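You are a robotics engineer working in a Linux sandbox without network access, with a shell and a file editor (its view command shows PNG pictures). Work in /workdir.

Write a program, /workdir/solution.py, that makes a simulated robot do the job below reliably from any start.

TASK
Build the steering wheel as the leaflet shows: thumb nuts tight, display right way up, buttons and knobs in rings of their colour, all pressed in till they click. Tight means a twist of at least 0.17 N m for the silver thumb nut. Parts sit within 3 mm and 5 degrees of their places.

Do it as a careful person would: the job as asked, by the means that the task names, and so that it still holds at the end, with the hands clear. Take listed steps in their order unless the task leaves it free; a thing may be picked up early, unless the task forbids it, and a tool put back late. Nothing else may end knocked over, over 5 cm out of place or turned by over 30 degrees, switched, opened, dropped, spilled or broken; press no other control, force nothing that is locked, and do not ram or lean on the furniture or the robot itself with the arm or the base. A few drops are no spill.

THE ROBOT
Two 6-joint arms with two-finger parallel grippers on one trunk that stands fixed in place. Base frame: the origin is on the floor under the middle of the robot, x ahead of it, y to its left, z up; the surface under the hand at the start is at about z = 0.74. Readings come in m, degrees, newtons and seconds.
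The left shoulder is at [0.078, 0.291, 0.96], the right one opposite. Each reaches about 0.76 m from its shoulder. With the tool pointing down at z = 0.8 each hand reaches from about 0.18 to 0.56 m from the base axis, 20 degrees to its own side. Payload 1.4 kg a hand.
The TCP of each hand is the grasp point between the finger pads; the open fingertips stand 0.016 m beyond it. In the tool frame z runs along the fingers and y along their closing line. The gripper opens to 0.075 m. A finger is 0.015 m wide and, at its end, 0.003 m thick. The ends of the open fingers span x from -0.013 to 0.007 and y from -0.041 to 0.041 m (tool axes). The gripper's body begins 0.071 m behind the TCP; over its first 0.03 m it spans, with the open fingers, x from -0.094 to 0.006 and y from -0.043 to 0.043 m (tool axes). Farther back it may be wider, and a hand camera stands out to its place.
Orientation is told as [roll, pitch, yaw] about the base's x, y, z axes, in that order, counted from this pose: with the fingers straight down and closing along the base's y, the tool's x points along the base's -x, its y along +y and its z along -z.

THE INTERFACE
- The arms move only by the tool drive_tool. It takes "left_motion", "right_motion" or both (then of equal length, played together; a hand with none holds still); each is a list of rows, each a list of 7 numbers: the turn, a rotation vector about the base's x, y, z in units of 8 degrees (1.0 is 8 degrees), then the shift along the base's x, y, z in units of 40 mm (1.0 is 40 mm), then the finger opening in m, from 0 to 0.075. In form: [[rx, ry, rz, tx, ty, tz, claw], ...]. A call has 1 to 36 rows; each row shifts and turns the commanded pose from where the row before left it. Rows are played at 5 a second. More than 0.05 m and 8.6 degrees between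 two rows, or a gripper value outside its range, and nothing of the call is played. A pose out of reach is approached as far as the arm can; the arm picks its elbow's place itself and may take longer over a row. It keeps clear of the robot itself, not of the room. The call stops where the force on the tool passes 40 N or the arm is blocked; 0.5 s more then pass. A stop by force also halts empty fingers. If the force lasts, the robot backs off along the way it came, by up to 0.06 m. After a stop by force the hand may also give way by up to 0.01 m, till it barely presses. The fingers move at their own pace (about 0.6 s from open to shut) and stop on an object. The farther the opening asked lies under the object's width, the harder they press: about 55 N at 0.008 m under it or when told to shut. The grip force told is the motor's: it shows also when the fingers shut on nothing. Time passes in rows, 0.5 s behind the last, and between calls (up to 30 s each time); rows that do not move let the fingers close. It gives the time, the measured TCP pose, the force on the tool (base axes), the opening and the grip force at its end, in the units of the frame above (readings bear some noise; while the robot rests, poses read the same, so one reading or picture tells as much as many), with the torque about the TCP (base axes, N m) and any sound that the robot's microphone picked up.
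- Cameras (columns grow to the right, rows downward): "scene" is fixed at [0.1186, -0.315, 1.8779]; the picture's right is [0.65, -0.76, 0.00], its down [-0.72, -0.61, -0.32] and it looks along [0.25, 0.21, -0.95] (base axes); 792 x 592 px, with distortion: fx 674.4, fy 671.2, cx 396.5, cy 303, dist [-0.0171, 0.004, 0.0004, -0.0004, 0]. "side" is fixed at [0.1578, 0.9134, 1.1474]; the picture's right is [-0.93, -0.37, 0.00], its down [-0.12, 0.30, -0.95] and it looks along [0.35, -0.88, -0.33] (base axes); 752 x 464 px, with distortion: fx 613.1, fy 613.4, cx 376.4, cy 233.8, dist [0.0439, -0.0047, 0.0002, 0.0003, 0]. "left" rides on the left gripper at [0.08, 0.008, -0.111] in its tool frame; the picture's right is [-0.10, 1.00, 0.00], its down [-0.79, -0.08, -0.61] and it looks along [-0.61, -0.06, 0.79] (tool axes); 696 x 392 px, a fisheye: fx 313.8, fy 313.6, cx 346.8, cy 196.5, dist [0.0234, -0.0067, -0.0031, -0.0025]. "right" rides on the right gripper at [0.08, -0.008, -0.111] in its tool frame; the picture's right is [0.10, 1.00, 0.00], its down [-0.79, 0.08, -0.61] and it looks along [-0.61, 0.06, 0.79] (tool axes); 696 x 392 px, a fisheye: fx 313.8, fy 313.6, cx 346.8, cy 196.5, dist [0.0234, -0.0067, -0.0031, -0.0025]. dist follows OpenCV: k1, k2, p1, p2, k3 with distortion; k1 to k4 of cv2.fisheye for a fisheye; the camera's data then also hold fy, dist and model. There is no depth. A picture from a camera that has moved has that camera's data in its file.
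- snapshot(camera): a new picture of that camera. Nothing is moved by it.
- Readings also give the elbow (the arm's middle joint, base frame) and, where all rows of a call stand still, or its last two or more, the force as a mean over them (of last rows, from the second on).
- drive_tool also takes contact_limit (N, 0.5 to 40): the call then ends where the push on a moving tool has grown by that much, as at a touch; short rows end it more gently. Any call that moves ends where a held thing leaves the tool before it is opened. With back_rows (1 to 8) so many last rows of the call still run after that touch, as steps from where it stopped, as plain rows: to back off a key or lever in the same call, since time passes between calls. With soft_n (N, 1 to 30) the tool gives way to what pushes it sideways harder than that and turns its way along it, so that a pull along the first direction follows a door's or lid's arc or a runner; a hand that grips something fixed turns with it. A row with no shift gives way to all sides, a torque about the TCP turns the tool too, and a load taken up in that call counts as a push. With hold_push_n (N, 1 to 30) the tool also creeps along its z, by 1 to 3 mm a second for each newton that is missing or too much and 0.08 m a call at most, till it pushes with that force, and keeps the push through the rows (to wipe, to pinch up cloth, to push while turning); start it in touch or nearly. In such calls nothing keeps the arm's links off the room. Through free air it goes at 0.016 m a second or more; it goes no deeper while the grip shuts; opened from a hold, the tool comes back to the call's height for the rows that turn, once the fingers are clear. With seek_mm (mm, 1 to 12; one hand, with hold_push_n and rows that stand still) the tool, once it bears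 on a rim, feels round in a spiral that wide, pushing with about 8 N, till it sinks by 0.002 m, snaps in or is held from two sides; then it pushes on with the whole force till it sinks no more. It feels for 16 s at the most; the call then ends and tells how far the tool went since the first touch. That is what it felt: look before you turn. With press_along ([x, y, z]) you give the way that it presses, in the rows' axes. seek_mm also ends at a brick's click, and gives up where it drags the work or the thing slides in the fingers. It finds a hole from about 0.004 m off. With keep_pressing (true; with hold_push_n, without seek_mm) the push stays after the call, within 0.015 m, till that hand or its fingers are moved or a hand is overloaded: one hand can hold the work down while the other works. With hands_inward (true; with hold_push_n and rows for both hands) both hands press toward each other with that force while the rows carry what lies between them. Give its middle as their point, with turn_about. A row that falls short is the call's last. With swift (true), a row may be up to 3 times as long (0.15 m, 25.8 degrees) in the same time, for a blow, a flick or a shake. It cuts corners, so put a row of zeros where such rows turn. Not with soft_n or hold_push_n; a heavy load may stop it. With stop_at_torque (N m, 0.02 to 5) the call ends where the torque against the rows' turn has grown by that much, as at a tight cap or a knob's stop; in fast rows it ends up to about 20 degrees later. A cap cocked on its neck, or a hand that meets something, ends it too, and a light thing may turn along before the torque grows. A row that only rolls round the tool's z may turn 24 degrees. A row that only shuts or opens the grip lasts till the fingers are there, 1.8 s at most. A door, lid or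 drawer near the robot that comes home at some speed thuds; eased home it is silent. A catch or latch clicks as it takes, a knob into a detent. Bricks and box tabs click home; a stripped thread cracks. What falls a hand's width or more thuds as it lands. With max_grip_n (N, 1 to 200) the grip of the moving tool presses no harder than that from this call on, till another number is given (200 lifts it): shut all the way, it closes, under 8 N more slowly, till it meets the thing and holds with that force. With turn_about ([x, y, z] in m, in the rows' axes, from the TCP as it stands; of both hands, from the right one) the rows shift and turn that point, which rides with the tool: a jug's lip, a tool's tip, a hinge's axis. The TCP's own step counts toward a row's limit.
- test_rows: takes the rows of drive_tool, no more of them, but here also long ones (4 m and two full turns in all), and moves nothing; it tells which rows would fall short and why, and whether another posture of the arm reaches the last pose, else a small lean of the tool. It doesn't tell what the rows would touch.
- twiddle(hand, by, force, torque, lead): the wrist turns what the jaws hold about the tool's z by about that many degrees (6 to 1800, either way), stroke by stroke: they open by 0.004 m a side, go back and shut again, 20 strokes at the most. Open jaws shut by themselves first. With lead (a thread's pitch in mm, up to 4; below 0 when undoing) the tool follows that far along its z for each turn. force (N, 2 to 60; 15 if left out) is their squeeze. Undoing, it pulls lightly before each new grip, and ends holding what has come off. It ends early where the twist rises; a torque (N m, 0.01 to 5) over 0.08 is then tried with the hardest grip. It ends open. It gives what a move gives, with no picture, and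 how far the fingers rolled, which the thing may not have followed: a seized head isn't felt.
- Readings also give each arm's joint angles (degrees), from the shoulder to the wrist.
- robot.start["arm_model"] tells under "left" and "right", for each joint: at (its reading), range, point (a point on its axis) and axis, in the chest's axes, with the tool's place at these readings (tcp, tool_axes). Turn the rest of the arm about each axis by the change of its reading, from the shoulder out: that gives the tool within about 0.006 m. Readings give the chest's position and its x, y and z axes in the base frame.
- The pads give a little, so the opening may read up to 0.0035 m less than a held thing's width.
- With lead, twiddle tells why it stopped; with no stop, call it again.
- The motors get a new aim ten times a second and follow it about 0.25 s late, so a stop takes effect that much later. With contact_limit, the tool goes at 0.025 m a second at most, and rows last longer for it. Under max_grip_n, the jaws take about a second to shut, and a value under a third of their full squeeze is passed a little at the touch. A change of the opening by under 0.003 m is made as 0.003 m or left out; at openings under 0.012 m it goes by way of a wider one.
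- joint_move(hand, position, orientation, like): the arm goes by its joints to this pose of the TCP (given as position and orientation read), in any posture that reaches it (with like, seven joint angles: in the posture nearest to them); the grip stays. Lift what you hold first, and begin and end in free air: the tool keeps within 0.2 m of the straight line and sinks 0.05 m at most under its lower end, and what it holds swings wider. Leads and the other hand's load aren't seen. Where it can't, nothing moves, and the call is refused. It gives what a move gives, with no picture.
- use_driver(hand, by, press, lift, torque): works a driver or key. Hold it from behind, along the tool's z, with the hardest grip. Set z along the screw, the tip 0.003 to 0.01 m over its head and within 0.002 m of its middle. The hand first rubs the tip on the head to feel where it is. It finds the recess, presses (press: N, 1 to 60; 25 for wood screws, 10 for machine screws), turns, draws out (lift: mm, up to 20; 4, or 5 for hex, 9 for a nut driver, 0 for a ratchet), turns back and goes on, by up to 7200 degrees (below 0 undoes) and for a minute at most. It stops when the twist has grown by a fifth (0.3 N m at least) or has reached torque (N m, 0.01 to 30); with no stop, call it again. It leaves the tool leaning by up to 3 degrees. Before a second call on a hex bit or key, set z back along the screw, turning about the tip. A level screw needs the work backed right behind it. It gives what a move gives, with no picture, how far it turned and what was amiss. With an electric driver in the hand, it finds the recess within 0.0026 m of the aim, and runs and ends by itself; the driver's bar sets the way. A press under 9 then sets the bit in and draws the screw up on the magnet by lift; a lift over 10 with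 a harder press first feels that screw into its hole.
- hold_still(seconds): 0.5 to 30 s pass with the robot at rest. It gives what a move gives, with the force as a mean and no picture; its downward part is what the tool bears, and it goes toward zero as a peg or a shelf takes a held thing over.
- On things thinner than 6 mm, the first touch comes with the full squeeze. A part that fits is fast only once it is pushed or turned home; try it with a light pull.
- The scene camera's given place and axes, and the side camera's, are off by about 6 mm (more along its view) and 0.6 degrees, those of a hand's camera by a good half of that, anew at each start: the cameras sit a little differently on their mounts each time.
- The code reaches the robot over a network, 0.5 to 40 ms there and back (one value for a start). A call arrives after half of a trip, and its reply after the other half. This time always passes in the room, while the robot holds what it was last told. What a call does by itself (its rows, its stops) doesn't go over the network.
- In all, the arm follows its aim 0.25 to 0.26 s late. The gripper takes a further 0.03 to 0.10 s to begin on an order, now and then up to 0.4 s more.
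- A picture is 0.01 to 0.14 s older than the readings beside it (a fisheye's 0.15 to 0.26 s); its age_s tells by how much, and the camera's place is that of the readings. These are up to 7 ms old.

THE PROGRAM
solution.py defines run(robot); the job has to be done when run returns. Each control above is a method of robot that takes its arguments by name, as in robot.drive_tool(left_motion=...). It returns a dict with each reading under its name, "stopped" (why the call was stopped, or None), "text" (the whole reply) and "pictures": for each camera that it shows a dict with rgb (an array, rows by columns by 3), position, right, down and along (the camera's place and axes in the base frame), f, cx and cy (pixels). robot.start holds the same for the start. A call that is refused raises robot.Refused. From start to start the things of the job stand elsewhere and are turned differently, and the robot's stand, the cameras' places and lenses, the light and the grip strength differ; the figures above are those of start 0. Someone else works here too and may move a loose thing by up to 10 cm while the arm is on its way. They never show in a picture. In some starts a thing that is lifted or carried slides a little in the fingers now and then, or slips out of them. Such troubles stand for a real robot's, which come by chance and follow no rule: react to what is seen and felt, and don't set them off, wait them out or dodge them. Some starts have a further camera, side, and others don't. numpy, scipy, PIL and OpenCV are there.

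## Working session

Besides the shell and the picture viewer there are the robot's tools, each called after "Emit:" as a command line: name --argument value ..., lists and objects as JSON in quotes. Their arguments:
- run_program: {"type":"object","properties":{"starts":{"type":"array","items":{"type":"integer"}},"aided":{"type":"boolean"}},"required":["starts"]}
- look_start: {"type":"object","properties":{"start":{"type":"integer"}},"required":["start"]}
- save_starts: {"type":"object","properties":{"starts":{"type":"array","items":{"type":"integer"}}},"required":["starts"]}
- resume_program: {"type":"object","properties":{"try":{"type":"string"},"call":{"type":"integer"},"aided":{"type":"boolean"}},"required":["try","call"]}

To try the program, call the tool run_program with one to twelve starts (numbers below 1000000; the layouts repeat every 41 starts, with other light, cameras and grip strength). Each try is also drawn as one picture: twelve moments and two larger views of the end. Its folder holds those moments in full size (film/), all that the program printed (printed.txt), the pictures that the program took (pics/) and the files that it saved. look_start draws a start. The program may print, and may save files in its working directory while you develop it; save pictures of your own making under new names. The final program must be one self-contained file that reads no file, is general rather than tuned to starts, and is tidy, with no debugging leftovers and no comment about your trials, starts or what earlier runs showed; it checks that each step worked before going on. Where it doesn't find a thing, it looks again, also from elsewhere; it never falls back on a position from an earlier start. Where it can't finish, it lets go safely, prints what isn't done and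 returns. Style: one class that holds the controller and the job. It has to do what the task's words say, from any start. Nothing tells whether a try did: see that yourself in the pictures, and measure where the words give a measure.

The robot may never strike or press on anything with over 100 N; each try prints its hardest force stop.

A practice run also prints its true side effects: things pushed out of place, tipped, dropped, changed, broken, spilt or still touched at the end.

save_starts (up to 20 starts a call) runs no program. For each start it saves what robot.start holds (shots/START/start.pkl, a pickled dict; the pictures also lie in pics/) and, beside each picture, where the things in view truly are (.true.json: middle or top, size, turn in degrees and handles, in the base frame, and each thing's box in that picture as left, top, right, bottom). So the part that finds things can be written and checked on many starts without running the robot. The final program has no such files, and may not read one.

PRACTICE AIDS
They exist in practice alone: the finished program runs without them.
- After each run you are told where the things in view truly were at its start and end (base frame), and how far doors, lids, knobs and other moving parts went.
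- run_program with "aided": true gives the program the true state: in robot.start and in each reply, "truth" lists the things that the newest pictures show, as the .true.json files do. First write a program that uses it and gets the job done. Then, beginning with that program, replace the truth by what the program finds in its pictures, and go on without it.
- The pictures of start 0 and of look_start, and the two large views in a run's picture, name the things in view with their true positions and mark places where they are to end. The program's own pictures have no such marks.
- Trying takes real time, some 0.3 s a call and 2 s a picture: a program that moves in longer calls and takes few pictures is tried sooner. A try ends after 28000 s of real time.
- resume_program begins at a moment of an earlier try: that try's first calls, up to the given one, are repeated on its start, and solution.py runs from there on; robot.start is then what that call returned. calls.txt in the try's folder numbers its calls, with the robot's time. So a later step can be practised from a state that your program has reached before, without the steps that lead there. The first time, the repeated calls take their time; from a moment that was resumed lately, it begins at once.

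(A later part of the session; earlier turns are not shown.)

Emit:
run_program --starts '[15,18,19,22,23,25,28,30,32,34,36,37]' --aided true

```text
start 15: the program ran to its end; ended at 2573 s after 1317 calls; force stops 1, the hardest at 41 N; side effects: none; picture: runs/032_start15/film.png
truly, at the start (base frame, m): shift paddle bar middle [0.378, 0.246, 0.764], turned -96.0 degrees; wheel spacer middle [0.432, -0.536, 0.747], turned 160.0 degrees; steering wheel plate middle [0.548, 0.301, 0.764], turned -81.0 degrees; clamp plate middle [0.34, -0.355, 0.744], turned 80.0 degrees; silver thumb nut middle [0.434, 0.061, 0.746], turned -168.0 degrees; silver thumb nut middle [0.42, -0.014, 0.746], turned -71.0 degrees; silver thumb nut middle [0.42, -0.09, 0.746], turned 44.0 degrees; red push button middle [0.353, -0.089, 0.758], turned -92.0 degrees; yellow push button middle [0.413, 0.114, 0.749], turned 27.0 degrees; white push button middle [0.286, -0.095, 0.749], turned 39.0 degrees; green push button middle [0.333, 0.105, 0.749], turned 172.0 degrees; orange push button middle [0.406, -0.264, 0.749], turned -119.0 degrees; blue push button middle [0.288, 0.005, 0.749], turned 119.0 degrees; purple rotary knob middle [0.548, -0.358, 0.755], turned -90.0 degrees; gold rotary knob middle [0.51, -0.544, 0.751], turned 24.0 degrees; dash display middle [0.615, -0.388, 0.756], turned -90.0 degrees
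truly, at the end (base frame, m): shift paddle bar middle [0.537, -0.045, 0.782], turned -91.0 degrees; wheel spacer middle [0.53, -0.045, 0.791], turned -90.0 degrees; steering wheel plate middle [0.548, -0.046, 0.8], turned -90.0 degrees; clamp plate middle [0.529, -0.045, 0.806], turned -90.0 degrees; silver thumb nut middle [0.547, -0.018, 0.816], turned -142.0 degrees; silver thumb nut middle [0.511, -0.045, 0.816], turned -96.0 degrees; silver thumb nut middle [0.547, -0.072, 0.816], turned 51.0 degrees; red push button middle [0.599, 0.052, 0.803], turned -63.0 degrees; yellow push button middle [0.609, 0.019, 0.803], turned 112.0 degrees; white push button middle [0.573, 0.016, 0.803], turned -171.0 degrees; green push button middle [0.599, -0.144, 0.803], turned -77.0 degrees; orange push button middle [0.609, -0.111, 0.803], turned -155.0 degrees; blue push button middle [0.573, -0.108, 0.803], turned -142.0 degrees; purple rotary knob middle [0.501, 0.008, 0.805], turned -58.0 degrees; gold rotary knob middle [0.501, -0.1, 0.805], turned 99.0 degrees; dash display middle [0.599, -0.046, 0.806], turned -90.0 degrees
Trouble: the thumb nut 1 is not tight.
Trouble: the thumb nut 2 is not tight.
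Trouble: the green button slipped out of the fingers.
The steering wheel is built.

start 18: the program ran to its end; ended at 2195 s after 1159 calls; force stops 1, the hardest at 42 N; side effects: none; picture: runs/032_start18/film.png
truly, at the start (base frame, m): shift paddle bar middle [0.377, 0.164, 0.764], turned -87.0 degrees; wheel spacer middle [0.363, -0.414, 0.747], turned 138.0 degrees; steering wheel plate middle [0.535, 0.166, 0.764], turned -90.0 degrees; clamp plate middle [0.658, -0.292, 0.744], turned -89.0 degrees; silver thumb nut middle [0.406, -0.085, 0.746], turned 138.0 degrees; silver thumb nut middle [0.407, -0.285, 0.746], turned 15.0 degrees; silver thumb nut middle [0.407, -0.21, 0.746], turned 64.0 degrees; red push button middle [0.338, -0.169, 0.758], turned -90.0 degrees; yellow push button middle [0.308, 0.081, 0.749], turned -71.0 degrees; white push button middle [0.338, -0.217, 0.758], turned -90.0 degrees; green push button middle [0.283, -0.043, 0.749], turned -154.0 degrees; orange push button middle [0.317, -0.313, 0.749], turned -138.0 degrees; blue push button middle [0.292, -0.217, 0.749], turned 139.0 degrees; purple rotary knob middle [0.45, -0.451, 0.751], turned -4.0 degrees; gold rotary knob middle [0.347, -0.54, 0.751], turned -29.0 degrees; dash display middle [0.577, -0.506, 0.756], turned -90.0 degrees
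truly, at the end (base frame, m): shift paddle bar middle [0.537, -0.145, 0.782], turned -90.0 degrees; wheel spacer middle [0.529, -0.145, 0.791], turned -90.0 degrees; steering wheel plate middle [0.548, -0.145, 0.8], turned -90.0 degrees; clamp plate middle [0.529, -0.145, 0.806], turned -90.0 degrees; silver thumb nut middle [0.547, -0.118, 0.816], turned 108.0 degrees; silver thumb nut middle [0.547, -0.172, 0.816], turned 33.0 degrees; silver thumb nut middle [0.511, -0.145, 0.816], turned 44.0 degrees; red push button middle [0.599, -0.047, 0.803], turned -136.0 degrees; yellow push button middle [0.609, -0.08, 0.803], turned 131.0 degrees; white push button middle [0.573, -0.083, 0.803], turned -126.0 degrees; green push button middle [0.599, -0.243, 0.803], turned 138.0 degrees; orange push button middle [0.609, -0.21, 0.803], turned -154.0 degrees; blue push button middle [0.573, -0.207, 0.803], turned 162.0 degrees; purple rotary knob middle [0.501, -0.091, 0.805], turned 40.0 degrees; gold rotary knob middle [0.501, -0.199, 0.805], turned 20.0 degrees; dash display middle [0.599, -0.145, 0.806], turned -90.0 degrees
Trouble: the right grip does not show under the fingers.
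Trouble: the right grip is held askew.
Trouble: the right grip is held askew.
GIVE UP right grip
Trouble: the display slipped out of the fingers.
The steering wheel is built.

start 19: the program ran to its end; ended at 2548 s after 1296 calls; force stops 0; side effects: none; picture: runs/032_start19/film.png
truly, at the start (base frame, m): shift paddle bar middle [0.37, 0.251, 0.764], turned -98.0 degrees; wheel spacer middle [0.622, -0.158, 0.747], turned 113.0 degrees; steering wheel plate middle [0.566, 0.268, 0.764], turned -111.0 degrees; clamp plate middle [0.331, -0.312, 0.744], turned 116.0 degrees; silver thumb nut middle [0.402, 0.077, 0.746], turned -65.0 degrees; silver thumb nut middle [0.424, -0.167, 0.746], turned -96.0 degrees; silver thumb nut middle [0.408, -0.107, 0.746], turned 21.0 degrees; red push button middle [0.338, -0.069, 0.758], turned -90.0 degrees; yellow push button middle [0.269, 0.061, 0.749], turned 160.0 degrees; white push button middle [0.338, -0.217, 0.749], turned -73.0 degrees; green push button middle [0.281, 0.007, 0.749], turned -142.0 degrees; orange push button middle [0.412, -0.344, 0.749], turned 149.0 degrees; blue push button middle [0.387, 0.008, 0.749], turned -14.0 degrees; purple rotary knob middle [0.551, -0.386, 0.755], turned -80.0 degrees; gold rotary knob middle [0.488, -0.569, 0.751], turned -130.0 degrees; dash display middle [0.623, -0.403, 0.756], turned -80.0 degrees
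truly, at the end (base frame, m): shift paddle bar middle [0.537, -0.046, 0.782], turned -90.0 degrees; wheel spacer middle [0.529, -0.045, 0.791], turned -90.0 degrees; steering wheel plate middle [0.548, -0.045, 0.8], turned -90.0 degrees; clamp plate middle [0.529, -0.045, 0.806], turned -90.0 degrees; silver thumb nut middle [0.547, -0.018, 0.816], turned -89.0 degrees; silver thumb nut middle [0.511, -0.045, 0.816], turned -88.0 degrees; silver thumb nut middle [0.547, -0.072, 0.816], turned 23.0 degrees; red push button middle [0.599, 0.053, 0.803], turned -69.0 degrees; yellow push button middle [0.609, 0.02, 0.803], turned 117.0 degrees; white push button middle [0.573, 0.017, 0.803], turned 116.0 degrees; green push button middle [0.599, -0.143, 0.803], turned 153.0 degrees; orange push button middle [0.609, -0.11, 0.803], turned -149.0 degrees; blue push button middle [0.573, -0.107, 0.803], turned -130.0 degrees; purple rotary knob middle [0.501, 0.009, 0.805], turned -36.0 degrees; gold rotary knob middle [0.501, -0.099, 0.805], turned -76.0 degrees; dash display middle [0.599, -0.045, 0.806], turned -90.0 degrees
Trouble: the display does not sit at its seat.
Trouble: the display does not sit at its seat.
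The steering wheel is built.

start 22: the program ran to its end; ended at 2100 s after 1019 calls; force stops 0; side effects: none; picture: runs/032_start22/film.png
truly, at the start (base frame, m): shift paddle bar middle [0.273, 0.285, 0.764], turned -79.0 degrees; wheel spacer middle [0.283, -0.355, 0.747], turned 54.0 degrees; steering wheel plate middle [0.507, 0.36, 0.764], turned -101.0 degrees; clamp plate middle [0.276, -0.251, 0.744], turned -24.0 degrees; silver thumb nut middle [0.393, 0.157, 0.746], turned 155.0 degrees; silver thumb nut middle [0.359, 0.084, 0.746], turned 64.0 degrees; silver thumb nut middle [0.343, 0.021, 0.746], turned -167.0 degrees; red push button middle [0.359, -0.153, 0.749], turned 52.0 degrees; yellow push button middle [0.346, 0.148, 0.749], turned 179.0 degrees; white push button middle [0.234, -0.062, 0.749], turned 120.0 degrees; green push button middle [0.224, 0.127, 0.749], turned 143.0 degrees; orange push button middle [0.355, -0.096, 0.749], turned 80.0 degrees; blue push button middle [0.222, 0.031, 0.749], turned 19.0 degrees; purple rotary knob middle [0.509, -0.332, 0.755], turned -110.0 degrees; gold rotary knob middle [0.375, -0.447, 0.751], turned -122.0 degrees; dash display middle [0.562, -0.382, 0.756], turned -110.0 degrees
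truly, at the end (base frame, m): shift paddle bar middle [0.487, 0.004, 0.782], turned -89.0 degrees; wheel spacer middle [0.479, 0.005, 0.791], turned -89.0 degrees; steering wheel plate middle [0.498, 0.004, 0.8], turned -90.0 degrees; clamp plate middle [0.48, 0.005, 0.806], turned -90.0 degrees; silver thumb nut middle [0.497, -0.022, 0.816], turned 150.0 degrees; silver thumb nut middle [0.461, 0.005, 0.816], turned 70.0 degrees; silver thumb nut middle [0.497, 0.032, 0.816], turned -162.0 degrees; red push button middle [0.549, 0.102, 0.802], turned 152.0 degrees; yellow push button middle [0.559, 0.069, 0.803], turned 152.0 degrees; white push button middle [0.523, 0.066, 0.803], turned 140.0 degrees; green push button middle [0.549, -0.094, 0.803], turned -116.0 degrees; orange push button middle [0.559, -0.061, 0.803], turned -97.0 degrees; blue push button middle [0.523, -0.058, 0.803], turned 141.0 degrees; purple rotary knob middle [0.451, 0.058, 0.805], turned -68.0 degrees; gold rotary knob middle [0.451, -0.05, 0.805], turned -59.0 degrees; dash display middle [0.549, 0.004, 0.806], turned -90.0 degrees
Trouble: the blue button does not show under the fingers.
The steering wheel is built.

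start 23: the program ran to its end; ended at 2306 s after 1211 calls; force stops 2, the hardest at 45 N; side effects: none; picture: runs/032_start23/film.png
truly, at the start (base frame, m): shift paddle bar middle [0.288, 0.355, 0.764], turned -73.0 degrees; wheel spacer middle [0.3, -0.146, 0.747], turned -29.0 degrees; steering wheel plate middle [0.496, 0.308, 0.764], turned -83.0 degrees; clamp plate middle [0.353, -0.282, 0.744], turned -87.0 degrees; silver thumb nut middle [0.373, 0.186, 0.746], turned 12.0 degrees; silver thumb nut middle [0.387, 0.088, 0.746], turned -106.0 degrees; silver thumb nut middle [0.387, -0.042, 0.746], turned -37.0 degrees; red push button middle [0.339, -0.021, 0.749], turned 10.0 degrees; yellow push button middle [0.231, 0.184, 0.749], turned 157.0 degrees; white push button middle [0.235, -0.053, 0.749], turned 104.0 degrees; green push button middle [0.24, 0.077, 0.749], turned 16.0 degrees; orange push button middle [0.223, -0.109, 0.749], turned 132.0 degrees; blue push button middle [0.339, 0.038, 0.749], turned -151.0 degrees; purple rotary knob middle [0.435, -0.297, 0.755], turned -91.0 degrees; gold rotary knob middle [0.434, -0.357, 0.755], turned -91.0 degrees; dash display middle [0.647, -0.29, 0.752], turned 79.0 degrees
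truly, at the end (base frame, m): shift paddle bar middle [0.487, 0.054, 0.782], turned -90.0 degrees; wheel spacer middle [0.479, 0.055, 0.791], turned -90.0 degrees; steering wheel plate middle [0.498, 0.054, 0.8], turned -90.0 degrees; clamp plate middle [0.48, 0.055, 0.806], turned -90.0 degrees; silver thumb nut middle [0.497, 0.082, 0.816], turned 3.0 degrees; silver thumb nut middle [0.461, 0.055, 0.816], turned -106.0 degrees; silver thumb nut middle [0.497, 0.028, 0.816], turned -34.0 degrees; red push button middle [0.548, 0.153, 0.803], turned -151.0 degrees; yellow push button middle [0.559, 0.12, 0.803], turned -125.0 degrees; white push button middle [0.523, 0.117, 0.803], turned -72.0 degrees; green push button middle [0.549, -0.044, 0.802], turned 176.0 degrees; orange push button middle [0.559, -0.01, 0.803], turned -115.0 degrees; blue push button middle [0.523, -0.007, 0.803], turned -116.0 degrees; purple rotary knob middle [0.451, 0.109, 0.813], turned 114.0 degrees; gold rotary knob middle [0.451, 0.0, 0.805], turned -58.0 degrees; dash display middle [0.549, 0.055, 0.806], turned -90.0 degrees
Trouble: the white button slipped out of the fingers.
Trouble: the fingers met something beside the yellow button.
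Trouble: the fingers did not shut on the red button.
Trouble: the purple knob slipped out of the fingers.
Trouble: the purple knob did not click.
Trouble: the purple knob did not click.
GIVE UP purple knob
The steering wheel is built.

start 25: the program ran to its end; ended at 1855 s after 985 calls; force stops 0; side effects: none; picture: runs/032_start25/film.png
truly, at the start (base frame, m): shift paddle bar middle [0.271, 0.363, 0.764], turned -79.0 degrees; wheel spacer middle [0.375, -0.19, 0.747], turned 13.0 degrees; steering wheel plate middle [0.524, 0.298, 0.764], turned -78.0 degrees; clamp plate middle [0.326, -0.347, 0.744], turned -70.0 degrees; silver thumb nut middle [0.367, 0.099, 0.746], turned -100.0 degrees; silver thumb nut middle [0.353, 0.015, 0.746], turned 114.0 degrees; silver thumb nut middle [0.379, -0.08, 0.746], turned -30.0 degrees; red push button middle [0.234, -0.043, 0.749], turned -125.0 degrees; yellow push button middle [0.23, 0.166, 0.749], turned -120.0 degrees; white push button middle [0.288, -0.017, 0.758], turned -90.0 degrees; green push button middle [0.288, 0.127, 0.758], turned -90.0 degrees; orange push button middle [0.234, -0.196, 0.749], turned 118.0 degrees; blue push button middle [0.234, 0.069, 0.749], turned -65.0 degrees; purple rotary knob middle [0.46, -0.285, 0.755], turned -90.0 degrees; gold rotary knob middle [0.46, -0.345, 0.755], turned -90.0 degrees; dash display middle [0.608, -0.235, 0.752], turned -74.0 degrees
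truly, at the end (base frame, m): shift paddle bar middle [0.487, 0.054, 0.782], turned -90.0 degrees; wheel spacer middle [0.479, 0.055, 0.791], turned -89.0 degrees; steering wheel plate middle [0.498, 0.055, 0.8], turned -89.0 degrees; clamp plate middle [0.479, 0.055, 0.806], turned -89.0 degrees; silver thumb nut middle [0.497, 0.082, 0.816], turned -107.0 degrees; silver thumb nut middle [0.461, 0.055, 0.816], turned 76.0 degrees; silver thumb nut middle [0.497, 0.028, 0.816], turned -13.0 degrees; red push button middle [0.548, 0.154, 0.802], turned -132.0 degrees; yellow push button middle [0.558, 0.121, 0.803], turned -179.0 degrees; white push button middle [0.522, 0.117, 0.803], turned -57.0 degrees; green push button middle [0.55, -0.042, 0.803], turned -118.0 degrees; orange push button middle [0.56, -0.009, 0.803], turned 179.0 degrees; blue push button middle [0.524, -0.007, 0.803], turned -172.0 degrees; purple rotary knob middle [0.45, 0.108, 0.805], turned -53.0 degrees; gold rotary knob middle [0.452, 0.0, 0.805], turned -11.0 degrees; dash display middle [0.549, 0.056, 0.806], turned -90.0 degrees
Trouble: the thumb nut 2 is not tight.
The steering wheel is built.

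start 28: the program ran to its end; ended at 1869 s after 1017 calls; force stops 0; side effects: none; picture: runs/032_start28/film.png
truly, at the start (base frame, m): shift paddle bar middle [0.313, 0.174, 0.764], turned -79.0 degrees; wheel spacer middle [0.384, -0.364, 0.747], turned -92.0 degrees; steering wheel plate middle [0.549, 0.081, 0.764], turned -81.0 degrees; clamp plate middle [0.348, -0.543, 0.744], turned 83.0 degrees; silver thumb nut middle [0.383, -0.078, 0.746], turned -108.0 degrees; silver thumb nut middle [0.377, -0.129, 0.746], turned -92.0 degrees; silver thumb nut middle [0.388, -0.285, 0.746], turned -81.0 degrees; red push button middle [0.342, -0.175, 0.749], turned -146.0 degrees; yellow push button middle [0.322, 0.037, 0.749], turned -124.0 degrees; white push button middle [0.344, -0.232, 0.749], turned -165.0 degrees; green push button middle [0.362, -0.016, 0.749], turned -73.0 degrees; orange push button middle [0.298, -0.309, 0.749], turned -110.0 degrees; blue push button middle [0.246, -0.218, 0.749], turned 115.0 degrees; purple rotary knob middle [0.46, -0.485, 0.755], turned -90.0 degrees; gold rotary knob middle [0.46, -0.545, 0.755], turned -90.0 degrees; dash display middle [0.527, -0.515, 0.756], turned -90.0 degrees
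truly, at the end (base frame, m): shift paddle bar middle [0.486, -0.145, 0.782], turned -90.0 degrees; wheel spacer middle [0.479, -0.145, 0.791], turned -90.0 degrees; steering wheel plate middle [0.497, -0.145, 0.8], turned -90.0 degrees; clamp plate middle [0.479, -0.145, 0.806], turned -90.0 degrees; silver thumb nut middle [0.497, -0.118, 0.816], turned -126.0 degrees; silver thumb nut middle [0.461, -0.145, 0.816], turned -112.0 degrees; silver thumb nut middle [0.497, -0.172, 0.816], turned -101.0 degrees; red push button middle [0.549, -0.048, 0.803], turned 93.0 degrees; yellow push button middle [0.559, -0.081, 0.803], turned 106.0 degrees; white push button middle [0.523, -0.084, 0.803], turned 101.0 degrees; green push button middle [0.548, -0.244, 0.803], turned -156.0 degrees; orange push button middle [0.558, -0.211, 0.803], turned -84.0 degrees; blue push button middle [0.522, -0.208, 0.803], turned -137.0 degrees; purple rotary knob middle [0.45, -0.091, 0.805], turned -39.0 degrees; gold rotary knob middle [0.45, -0.199, 0.805], turned -41.0 degrees; dash display middle [0.548, -0.146, 0.806], turned -90.0 degrees
Trouble: the thumb nut 1 is not tight.
Trouble: the yellow button does not show under the fingers.
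The steering wheel is built.

start 30: the program ran to its end; ended at 2468 s after 1235 calls; force stops 3, the hardest at 46 N; side effects: none; picture: runs/032_start30/film.png
truly, at the start (base frame, m): shift paddle bar middle [0.38, 0.225, 0.764], turned -77.0 degrees; wheel spacer middle [0.689, -0.058, 0.747], turned -65.0 degrees; steering wheel plate middle [0.629, 0.276, 0.764], turned -75.0 degrees; clamp plate middle [0.458, -0.229, 0.744], turned -80.0 degrees; silver thumb nut middle [0.437, 0.081, 0.746], turned -16.0 degrees; silver thumb nut middle [0.455, -0.002, 0.746], turned 74.0 degrees; silver thumb nut middle [0.44, -0.076, 0.746], turned -74.0 degrees; red push button middle [0.388, -0.069, 0.758], turned -90.0 degrees; yellow push button middle [0.388, 0.075, 0.758], turned -90.0 degrees; white push button middle [0.388, -0.117, 0.758], turned -90.0 degrees; green push button middle [0.334, -0.043, 0.749], turned 159.0 degrees; orange push button middle [0.386, -0.26, 0.749], turned -110.0 degrees; blue push button middle [0.388, -0.021, 0.758], turned -90.0 degrees; purple rotary knob middle [0.56, -0.385, 0.755], turned -90.0 degrees; gold rotary knob middle [0.56, -0.445, 0.755], turned -90.0 degrees; dash display middle [0.671, -0.54, 0.752], turned -56.0 degrees
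truly, at the end (base frame, m): shift paddle bar middle [0.587, -0.045, 0.782], turned -90.0 degrees; wheel spacer middle [0.579, -0.045, 0.791], turned -90.0 degrees; steering wheel plate middle [0.598, -0.045, 0.8], turned -90.0 degrees; clamp plate middle [0.578, -0.045, 0.806], turned -90.0 degrees; silver thumb nut middle [0.597, -0.072, 0.816], turned -28.0 degrees; silver thumb nut middle [0.597, -0.018, 0.816], turned 58.0 degrees; silver thumb nut middle [0.561, -0.045, 0.816], turned -90.0 degrees; red push button middle [0.649, 0.053, 0.803], turned -58.0 degrees; yellow push button middle [0.659, 0.02, 0.803], turned -109.0 degrees; white push button middle [0.623, 0.017, 0.803], turned -125.0 degrees; green push button middle [0.649, -0.143, 0.803], turned -158.0 degrees; orange push button middle [0.659, -0.11, 0.803], turned -132.0 degrees; blue push button middle [0.623, -0.107, 0.803], turned -119.0 degrees; purple rotary knob middle [0.551, 0.009, 0.805], turned -57.0 degrees; gold rotary knob middle [0.551, -0.099, 0.805], turned -47.0 degrees; dash display middle [0.649, -0.045, 0.806], turned -90.0 degrees
Trouble: the white button is held askew.
Trouble: the display does not sit at its seat.
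The steering wheel is built.

start 32: the program ran to its end; ended at 211 s after 109 calls; force stops 0; side effects: none; picture: runs/032_start32/film.png
truly, at the start (base frame, m): shift paddle bar middle [0.406, 0.168, 0.764], turned -69.0 degrees; wheel spacer middle [0.423, -0.42, 0.747], turned 163.0 degrees; steering wheel plate middle [0.606, 0.204, 0.764], turned -89.0 degrees; clamp plate middle [0.462, -0.655, 0.744], turned -133.0 degrees; silver thumb nut middle [0.419, -0.011, 0.746], turned -13.0 degrees; silver thumb nut middle [0.429, -0.063, 0.746], turned 6.0 degrees; silver thumb nut middle [0.401, -0.123, 0.746], turned 168.0 degrees; red push button middle [0.338, -0.169, 0.758], turned -90.0 degrees; yellow push button middle [0.291, -0.001, 0.749], turned -85.0 degrees; white push button middle [0.267, -0.203, 0.749], turned -86.0 degrees; green push button middle [0.284, -0.055, 0.749], turned 159.0 degrees; orange push button middle [0.342, -0.4, 0.749], turned 169.0 degrees; blue push button middle [0.288, -0.151, 0.749], turned 131.0 degrees; purple rotary knob middle [0.41, -0.532, 0.751], turned 137.0 degrees; gold rotary knob middle [0.574, -0.633, 0.751], turned -151.0 degrees; dash display middle [0.577, -0.515, 0.756], turned -90.0 degrees
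truly, at the end (base frame, m): shift paddle bar middle [0.513, -0.072, 0.771], turned -80.0 degrees; wheel spacer middle [0.423, -0.42, 0.747], turned 163.0 degrees; steering wheel plate middle [0.606, 0.204, 0.764], turned -89.0 degrees; clamp plate middle [0.462, -0.655, 0.744], turned -133.0 degrees; silver thumb nut middle [0.419, -0.011, 0.746], turned -13.0 degrees; silver thumb nut middle [0.429, -0.063, 0.746], turned 6.0 degrees; silver thumb nut middle [0.401, -0.123, 0.746], turned 168.0 degrees; red push button middle [0.338, -0.169, 0.758], turned -90.0 degrees; yellow push button middle [0.291, -0.001, 0.749], turned -85.0 degrees; white push button middle [0.267, -0.203, 0.749], turned -86.0 degrees; green push button middle [0.284, -0.055, 0.749], turned 159.0 degrees; orange push button middle [0.342, -0.4, 0.749], turned 169.0 degrees; blue push button middle [0.288, -0.151, 0.749], turned 131.0 degrees; purple rotary knob middle [0.41, -0.532, 0.751], turned 137.0 degrees; gold rotary knob middle [0.574, -0.633, 0.751], turned -151.0 degrees; dash display middle [0.577, -0.515, 0.756], turned -90.0 degrees
Trouble: the paddle bar slipped out of the fingers.
Trouble: the paddle bar does not show under the fingers.
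Trouble: the paddle bar does not show under the fingers.
Trouble: gave up on paddle bar.
Not done: paddle bar, spacer, wheel plate, clamp plate, thumb nut 1, thumb nut 2, thumb nut 3, white button, blue button, yellow button, orange button, red button, green button, purple knob, gold knob, display, left grip, right grip.

start 34: the program ran to its end; ended at 2601 s after 1280 calls; force stops 1, the hardest at 43 N; side effects: none; picture: runs/032_start34/film.png
truly, at the start (base frame, m): shift paddle bar middle [0.325, 0.294, 0.764], turned -78.0 degrees; wheel spacer middle [0.394, -0.176, 0.747], turned -58.0 degrees; steering wheel plate middle [0.565, 0.306, 0.764], turned -81.0 degrees; clamp plate middle [0.388, -0.358, 0.744], turned -75.0 degrees; silver thumb nut middle [0.372, 0.048, 0.746], turned -98.0 degrees; silver thumb nut middle [0.36, -0.03, 0.746], turned 100.0 degrees; silver thumb nut middle [0.362, -0.092, 0.746], turned -147.0 degrees; red push button middle [0.213, -0.047, 0.749], turned -177.0 degrees; yellow push button middle [0.361, 0.116, 0.749], turned -55.0 degrees; white push button middle [0.24, -0.089, 0.749], turned -95.0 degrees; green push button middle [0.235, 0.057, 0.749], turned 141.0 degrees; orange push button middle [0.309, -0.166, 0.749], turned 101.0 degrees; blue push button middle [0.24, 0.007, 0.749], turned -119.0 degrees; purple rotary knob middle [0.279, -0.397, 0.751], turned 176.0 degrees; gold rotary knob middle [0.562, -0.478, 0.751], turned 73.0 degrees; dash display middle [0.565, -0.298, 0.756], turned -113.0 degrees
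truly, at the end (base frame, m): shift paddle bar middle [0.487, 0.004, 0.782], turned -89.0 degrees; wheel spacer middle [0.479, 0.005, 0.791], turned -90.0 degrees; steering wheel plate middle [0.498, 0.004, 0.8], turned -90.0 degrees; clamp plate middle [0.479, 0.004, 0.806], turned -90.0 degrees; silver thumb nut middle [0.497, 0.032, 0.816], turned -84.0 degrees; silver thumb nut middle [0.461, 0.005, 0.816], turned 76.0 degrees; silver thumb nut middle [0.497, -0.022, 0.816], turned -164.0 degrees; red push button middle [0.549, 0.102, 0.803], turned 148.0 degrees; yellow push button middle [0.559, 0.069, 0.803], turned 177.0 degrees; white push button middle [0.591, -0.1, 0.752], turned 95.0 degrees; green push button middle [0.549, -0.094, 0.803], turned -107.0 degrees; orange push button middle [0.559, -0.061, 0.803], turned 145.0 degrees; blue push button middle [0.523, -0.058, 0.803], turned 163.0 degrees; purple rotary knob middle [0.451, 0.058, 0.805], turned 148.0 degrees; gold rotary knob middle [0.451, -0.05, 0.805], turned 124.0 degrees; dash display middle [0.549, 0.004, 0.806], turned -90.0 degrees
Trouble: the thumb nut 1 is not tight.
Trouble: the white button slipped out of the fingers.
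Trouble: the fingers did not shut on the white button.
Trouble: the white button does not show under the fingers.
GIVE UP white button
Trouble: the display slipped out of the fingers.
The steering wheel is built.

start 36: the program ran to its end; ended at 2374 s after 1223 calls; force stops 0; side effects: none; picture: runs/032_start36/film.png
truly, at the start (base frame, m): shift paddle bar middle [0.297, 0.352, 0.764], turned -75.0 degrees; wheel spacer middle [0.377, -0.225, 0.747], turned -178.0 degrees; steering wheel plate middle [0.493, 0.297, 0.764], turned -97.0 degrees; clamp plate middle [0.643, -0.335, 0.744], turned 9.0 degrees; silver thumb nut middle [0.371, 0.083, 0.746], turned -111.0 degrees; silver thumb nut middle [0.389, 0.007, 0.747], turned -96.0 degrees; silver thumb nut middle [0.349, -0.161, 0.746], turned 95.0 degrees; red push button middle [0.339, 0.027, 0.749], turned -175.0 degrees; yellow push button middle [0.288, 0.125, 0.758], turned -90.0 degrees; white push button middle [0.241, -0.029, 0.749], turned 77.0 degrees; green push button middle [0.212, 0.062, 0.749], turned -74.0 degrees; orange push button middle [0.235, -0.073, 0.749], turned -82.0 degrees; blue push button middle [0.288, 0.029, 0.758], turned -90.0 degrees; purple rotary knob middle [0.46, -0.335, 0.755], turned -90.0 degrees; gold rotary knob middle [0.396, -0.4, 0.751], turned -129.0 degrees; dash display middle [0.527, -0.365, 0.756], turned -90.0 degrees
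truly, at the end (base frame, m): shift paddle bar middle [0.487, 0.005, 0.782], turned -89.0 degrees; wheel spacer middle [0.479, 0.006, 0.791], turned -90.0 degrees; steering wheel plate middle [0.498, 0.005, 0.8], turned -89.0 degrees; clamp plate middle [0.479, 0.005, 0.806], turned -89.0 degrees; silver thumb nut middle [0.461, 0.005, 0.816], turned -149.0 degrees; silver thumb nut middle [0.497, 0.032, 0.816], turned -83.0 degrees; silver thumb nut middle [0.497, -0.022, 0.816], turned 106.0 degrees; red push button middle [0.547, 0.104, 0.803], turned -158.0 degrees; yellow push button middle [0.558, 0.071, 0.803], turned -27.0 degrees; white push button middle [0.522, 0.067, 0.803], turned 98.0 degrees; green push button middle [0.55, -0.092, 0.803], turned 159.0 degrees; orange push button middle [0.56, -0.059, 0.803], turned 164.0 degrees; blue push button middle [0.524, -0.057, 0.803], turned -127.0 degrees; purple rotary knob middle [0.45, 0.058, 0.805], turned -32.0 degrees; gold rotary knob middle [0.452, -0.05, 0.805], turned -81.0 degrees; dash display middle [0.549, 0.006, 0.806], turned -89.0 degrees
Trouble: the wheel plate does not go in.
Trouble: the thumb nut 1 is not tight.
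Trouble: the thumb nut 3 is not tight.
The steering wheel is built.

start 37: the program ran to its end; ended at 2314 s after 1187 calls; force stops 0; side effects: none; picture: runs/032_start37/film.png
truly, at the start (base frame, m): shift paddle bar middle [0.248, 0.234, 0.764], turned -101.0 degrees; wheel spacer middle [0.52, -0.157, 0.747], turned -38.0 degrees; steering wheel plate middle [0.488, 0.258, 0.764], turned -111.0 degrees; clamp plate middle [0.243, -0.41, 0.744], turned -126.0 degrees; silver thumb nut middle [0.34, 0.054, 0.746], turned 158.0 degrees; silver thumb nut middle [0.333, -0.039, 0.746], turned 33.0 degrees; silver thumb nut middle [0.338, -0.128, 0.746], turned 151.0 degrees; red push button middle [0.311, -0.197, 0.749], turned -23.0 degrees; yellow push button middle [0.272, 0.039, 0.749], turned 86.0 degrees; white push button middle [0.29, -0.145, 0.749], turned -120.0 degrees; green push button middle [0.273, -0.016, 0.749], turned 10.0 degrees; orange push button middle [0.201, -0.328, 0.749], turned -16.0 degrees; blue push button middle [0.197, -0.078, 0.749], turned 158.0 degrees; purple rotary knob middle [0.407, -0.424, 0.755], turned -94.0 degrees; gold rotary knob middle [0.298, -0.495, 0.751], turned 131.0 degrees; dash display middle [0.472, -0.459, 0.756], turned -94.0 degrees
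truly, at the end (base frame, m): shift paddle bar middle [0.437, -0.095, 0.782], turned -90.0 degrees; wheel spacer middle [0.429, -0.095, 0.791], turned -90.0 degrees; steering wheel plate middle [0.448, -0.095, 0.8], turned -90.0 degrees; clamp plate middle [0.43, -0.095, 0.806], turned -90.0 degrees; silver thumb nut middle [0.447, -0.122, 0.816], turned 173.0 degrees; silver thumb nut middle [0.411, -0.095, 0.816], turned -1.0 degrees; silver thumb nut middle [0.447, -0.068, 0.816], turned 121.0 degrees; red push button middle [0.499, 0.003, 0.803], turned 162.0 degrees; yellow push button middle [0.509, -0.03, 0.803], turned 131.0 degrees; white push button middle [0.473, -0.033, 0.803], turned -175.0 degrees; green push button middle [0.5, -0.193, 0.803], turned 173.0 degrees; orange push button middle [0.51, -0.16, 0.803], turned -147.0 degrees; blue push button middle [0.474, -0.157, 0.803], turned 13.0 degrees; purple rotary knob middle [0.401, -0.041, 0.805], turned -36.0 degrees; gold rotary knob middle [0.402, -0.149, 0.805], turned -168.0 degrees; dash display middle [0.499, -0.095, 0.806], turned -90.0 degrees
Trouble: the spacer does not show under the fingers.
Trouble: the orange button does not go in.
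Trouble: the right grip does not sit at its seat.
Trouble: the right grip is not where it was.
Trouble: the right grip is not where it was.
GIVE UP right grip
The steering wheel is built.
```

```bash
cd /workdir; for s in 15 18 19 22 23 25 28 30 32 34 36 37; do echo "=== $s"; grep "TROUBLE\|GIVE\|pop\|thud" runs/032_start$s/log.txt | sed 's/  */ /g' | cut -c1-140 | sed 's/d [lr] n.*HEARD/HEARD/' | tr '\n' ';'; echo; done
```

```text
=== 15
[347] TROUBLE in tighten the thumb nut 1 is not tight;[444] TROUBLE in tighten the thumb nut 2 is not tight;[935] TROUBLE in drive the green button slipped out of the fingers;
=== 18
[71] TROUBLE in approach the right grip does not show under the fingers;[90] TROUBLE in plan_load the right grip is held askew;[91] TROUBLE in plan_load the right grip is held askew;[116] TROUBLE in plan_load the right grip is held askew;[117] TROUBLE in plan_load the right grip is held askew;[125] GIVE UP right grip;[1001] TROUBLE in drive the display slipped out of the fingers;
=== 19
[987] TROUBLE in confirm the display does not sit at its seat;[1046] TROUBLE in confirm the display does not sit at its seat;
=== 22
[516] TROUBLE in approach the blue button does not show under the fingers;[683] HEARD pop ;
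=== 23
[445] TROUBLE in drive the white button slipped out of the fingers;[512] TROUBLE in pick the fingers met something beside the yellow button;[601] TROUBLE in pick the fingers did not shut on the red button;[656] HEARD pop ;[884] HEARD thud row 10: the held thing left the tool ;[884] TROUBLE in drive the purple knob slipped out of the fingers;[1001] TROUBLE in advance the purple knob did not click;[1020] TROUBLE in advance the purple knob did not click;[1021] GIVE UP purple knob;
=== 25
[360] TROUBLE in tighten the thumb nut 2 is not tight;[703] HEARD pop ;
=== 28
[248] TROUBLE in tighten the thumb nut 1 is not tight;[585] TROUBLE in approach the yellow button does not show under the fingers;
=== 30
[510] TROUBLE in plan_load the white button is held askew;[511] TROUBLE in plan_load the white button is held askew;[979] TROUBLE in confirm the display does not sit at its seat;
=== 32
[33] TROUBLE in drive the paddle bar slipped out of the fingers;[93] TROUBLE in approach the paddle bar does not show under the fingers;[107] TROUBLE in approach the paddle bar does not show under the fingers;
=== 34
[299] TROUBLE in tighten the thumb nut 1 is not tight;[554] TROUBLE in drive the white button slipped out of the fingers;[880] TROUBLE in pick the fingers did not shut on the white button;[894] TROUBLE in approach the white button does not show under the fingers;[895] GIVE UP white button;[1002] TROUBLE in drive the display slipped out of the fingers;
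=== 36
[260] TROUBLE in insert the wheel plate does not go in;[261] TROUBLE in plan_load the wheel plate is held askew;[435] TROUBLE in tighten the thumb nut 1 is not tight;[598] TROUBLE in tighten the thumb nut 3 is not tight;
=== 37
[140] TROUBLE in approach the spacer does not show under the fingers;[729] TROUBLE in insert the orange button does not go in;[792] HEARD pop ;[1140] TROUBLE in confirm the right grip does not sit at its seat;[1149] TROUBLE in inspect the right grip is not where it was;[1175] TROUBLE in inspect the right grip is not where it was;[1176] GIVE UP right grip;
```

```bash
cd /workdir; dev/K 032 32 30 109 170
```

```text
[32] see r paddle bar ok 0.72/0.72  | true [404 167 788] y-68 t1 bel-true [-2.1 1.6 2.7] y-68 t0
[32] plan_load -> sqTrue w19.2 seat
[33] d r n14 [512 -233 875 0 15 0] e77 F [1.1 -0.3 0.2] w0.0 g42 row 13: the held thing left the tool 
[33] TROUBLE in drive the paddle bar slipped out of the fingers
[33] recover 
[34] ==== paddle bar t80
[34] search ['paddle bar']
[36] spot s paddle bar 0.45 p0.69 e0.31 r0 [514 -70 769 -80 0] | true [513 -72 771] y-80 t16 bel-true [0.5 1.7 -0.] y-80 t0
[38] see l left fingers ok 0.67/0.67  
[40] see l left fingers ok 0.68/0.68  
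[42] see l left fingers ok 0.63/0.63  
[44] see l left fingers ok 0.64/0.64  
[46] see l left fingers ok 0.66/0.66  
[48] see l left fingers ok 0.63/0.63  
[80] search -> ['missing']
[80] plan -> right cost 0.30 tool [474 11 781 10 16 0] rel pitch 16 w20.0 seat
[82] see r rack ok 1.00  
[84] see r rack NO 0.00  
[84] spot r paddle bar 0.40 p0.60 e0.33 r0 [518 -77 769 -68 0] | true [513 -72 771] y-80 t16 bel-true [4.2 -4.8 -0.1] y-68 t0
[86] see r rack NO -0.00/-0.00  
[88] see r rack ok 1.01  
[88] plan -> right cost 0.28 tool [462 -5 781 22 12 0] rel pitch 12 w20.0 seat
[91] see r paddle bar NO 0.20/0.19  | true [513 -72 771] y-80 t16 bel-true [4.2 -4.9 -0.1] y-68 t0
[93] see r paddle bar NO 0.21/0.20  | true [513 -72 771] y-80 t16 bel-true [4.2 -4.9 -0.1] y-68 t0
[93] TROUBLE in approach the paddle bar does not show under the fingers
[93] recover 
[94] ==== paddle bar t185
[94] plan -> right cost 0.33 tool [506 13 780 22 24 0] rel pitch 24 w20.0 seat
[96] see r rack ok 1.02  
[98] see r rack NO 0.00  
[98] spot r paddle bar 0.45 p0.69 e0.31 r0 [517 -78 769 -69 0] | true [513 -72 771] y-80 t16 bel-true [3.9 -6.6 -0.] y-69 t0
[100] see r rack ok 0.96  
[102] see r rack ok 1.01  
[102] see r paddle bar NO 0.19/0.65  | true [513 -72 771] y-80 t16 bel-true [4. -6.7 -0.] y-69 t0
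[102] plan -> right cost 0.33 tool [507 11 781 21 24 0] rel pitch 24 w20.0 seat
[105] see r paddle bar NO 0.23/0.25  | true [513 -72 771] y-80 t16 bel-true [4. -6.7 -0.] y-69 t0
[107] see r paddle bar NO 0.26/0.24  | true [513 -72 771] y-80 t16 bel-true [4. -6.7 -0.] y-69 t0
[107] TROUBLE in approach the paddle bar does not show under the fingers
[107] recover 
[109] END t212
```

```bash
cd /workdir; dev/M 032 32 32 36 84 91 98 105 raw=1 cols=3 w=520
```

```text
(no output)
```

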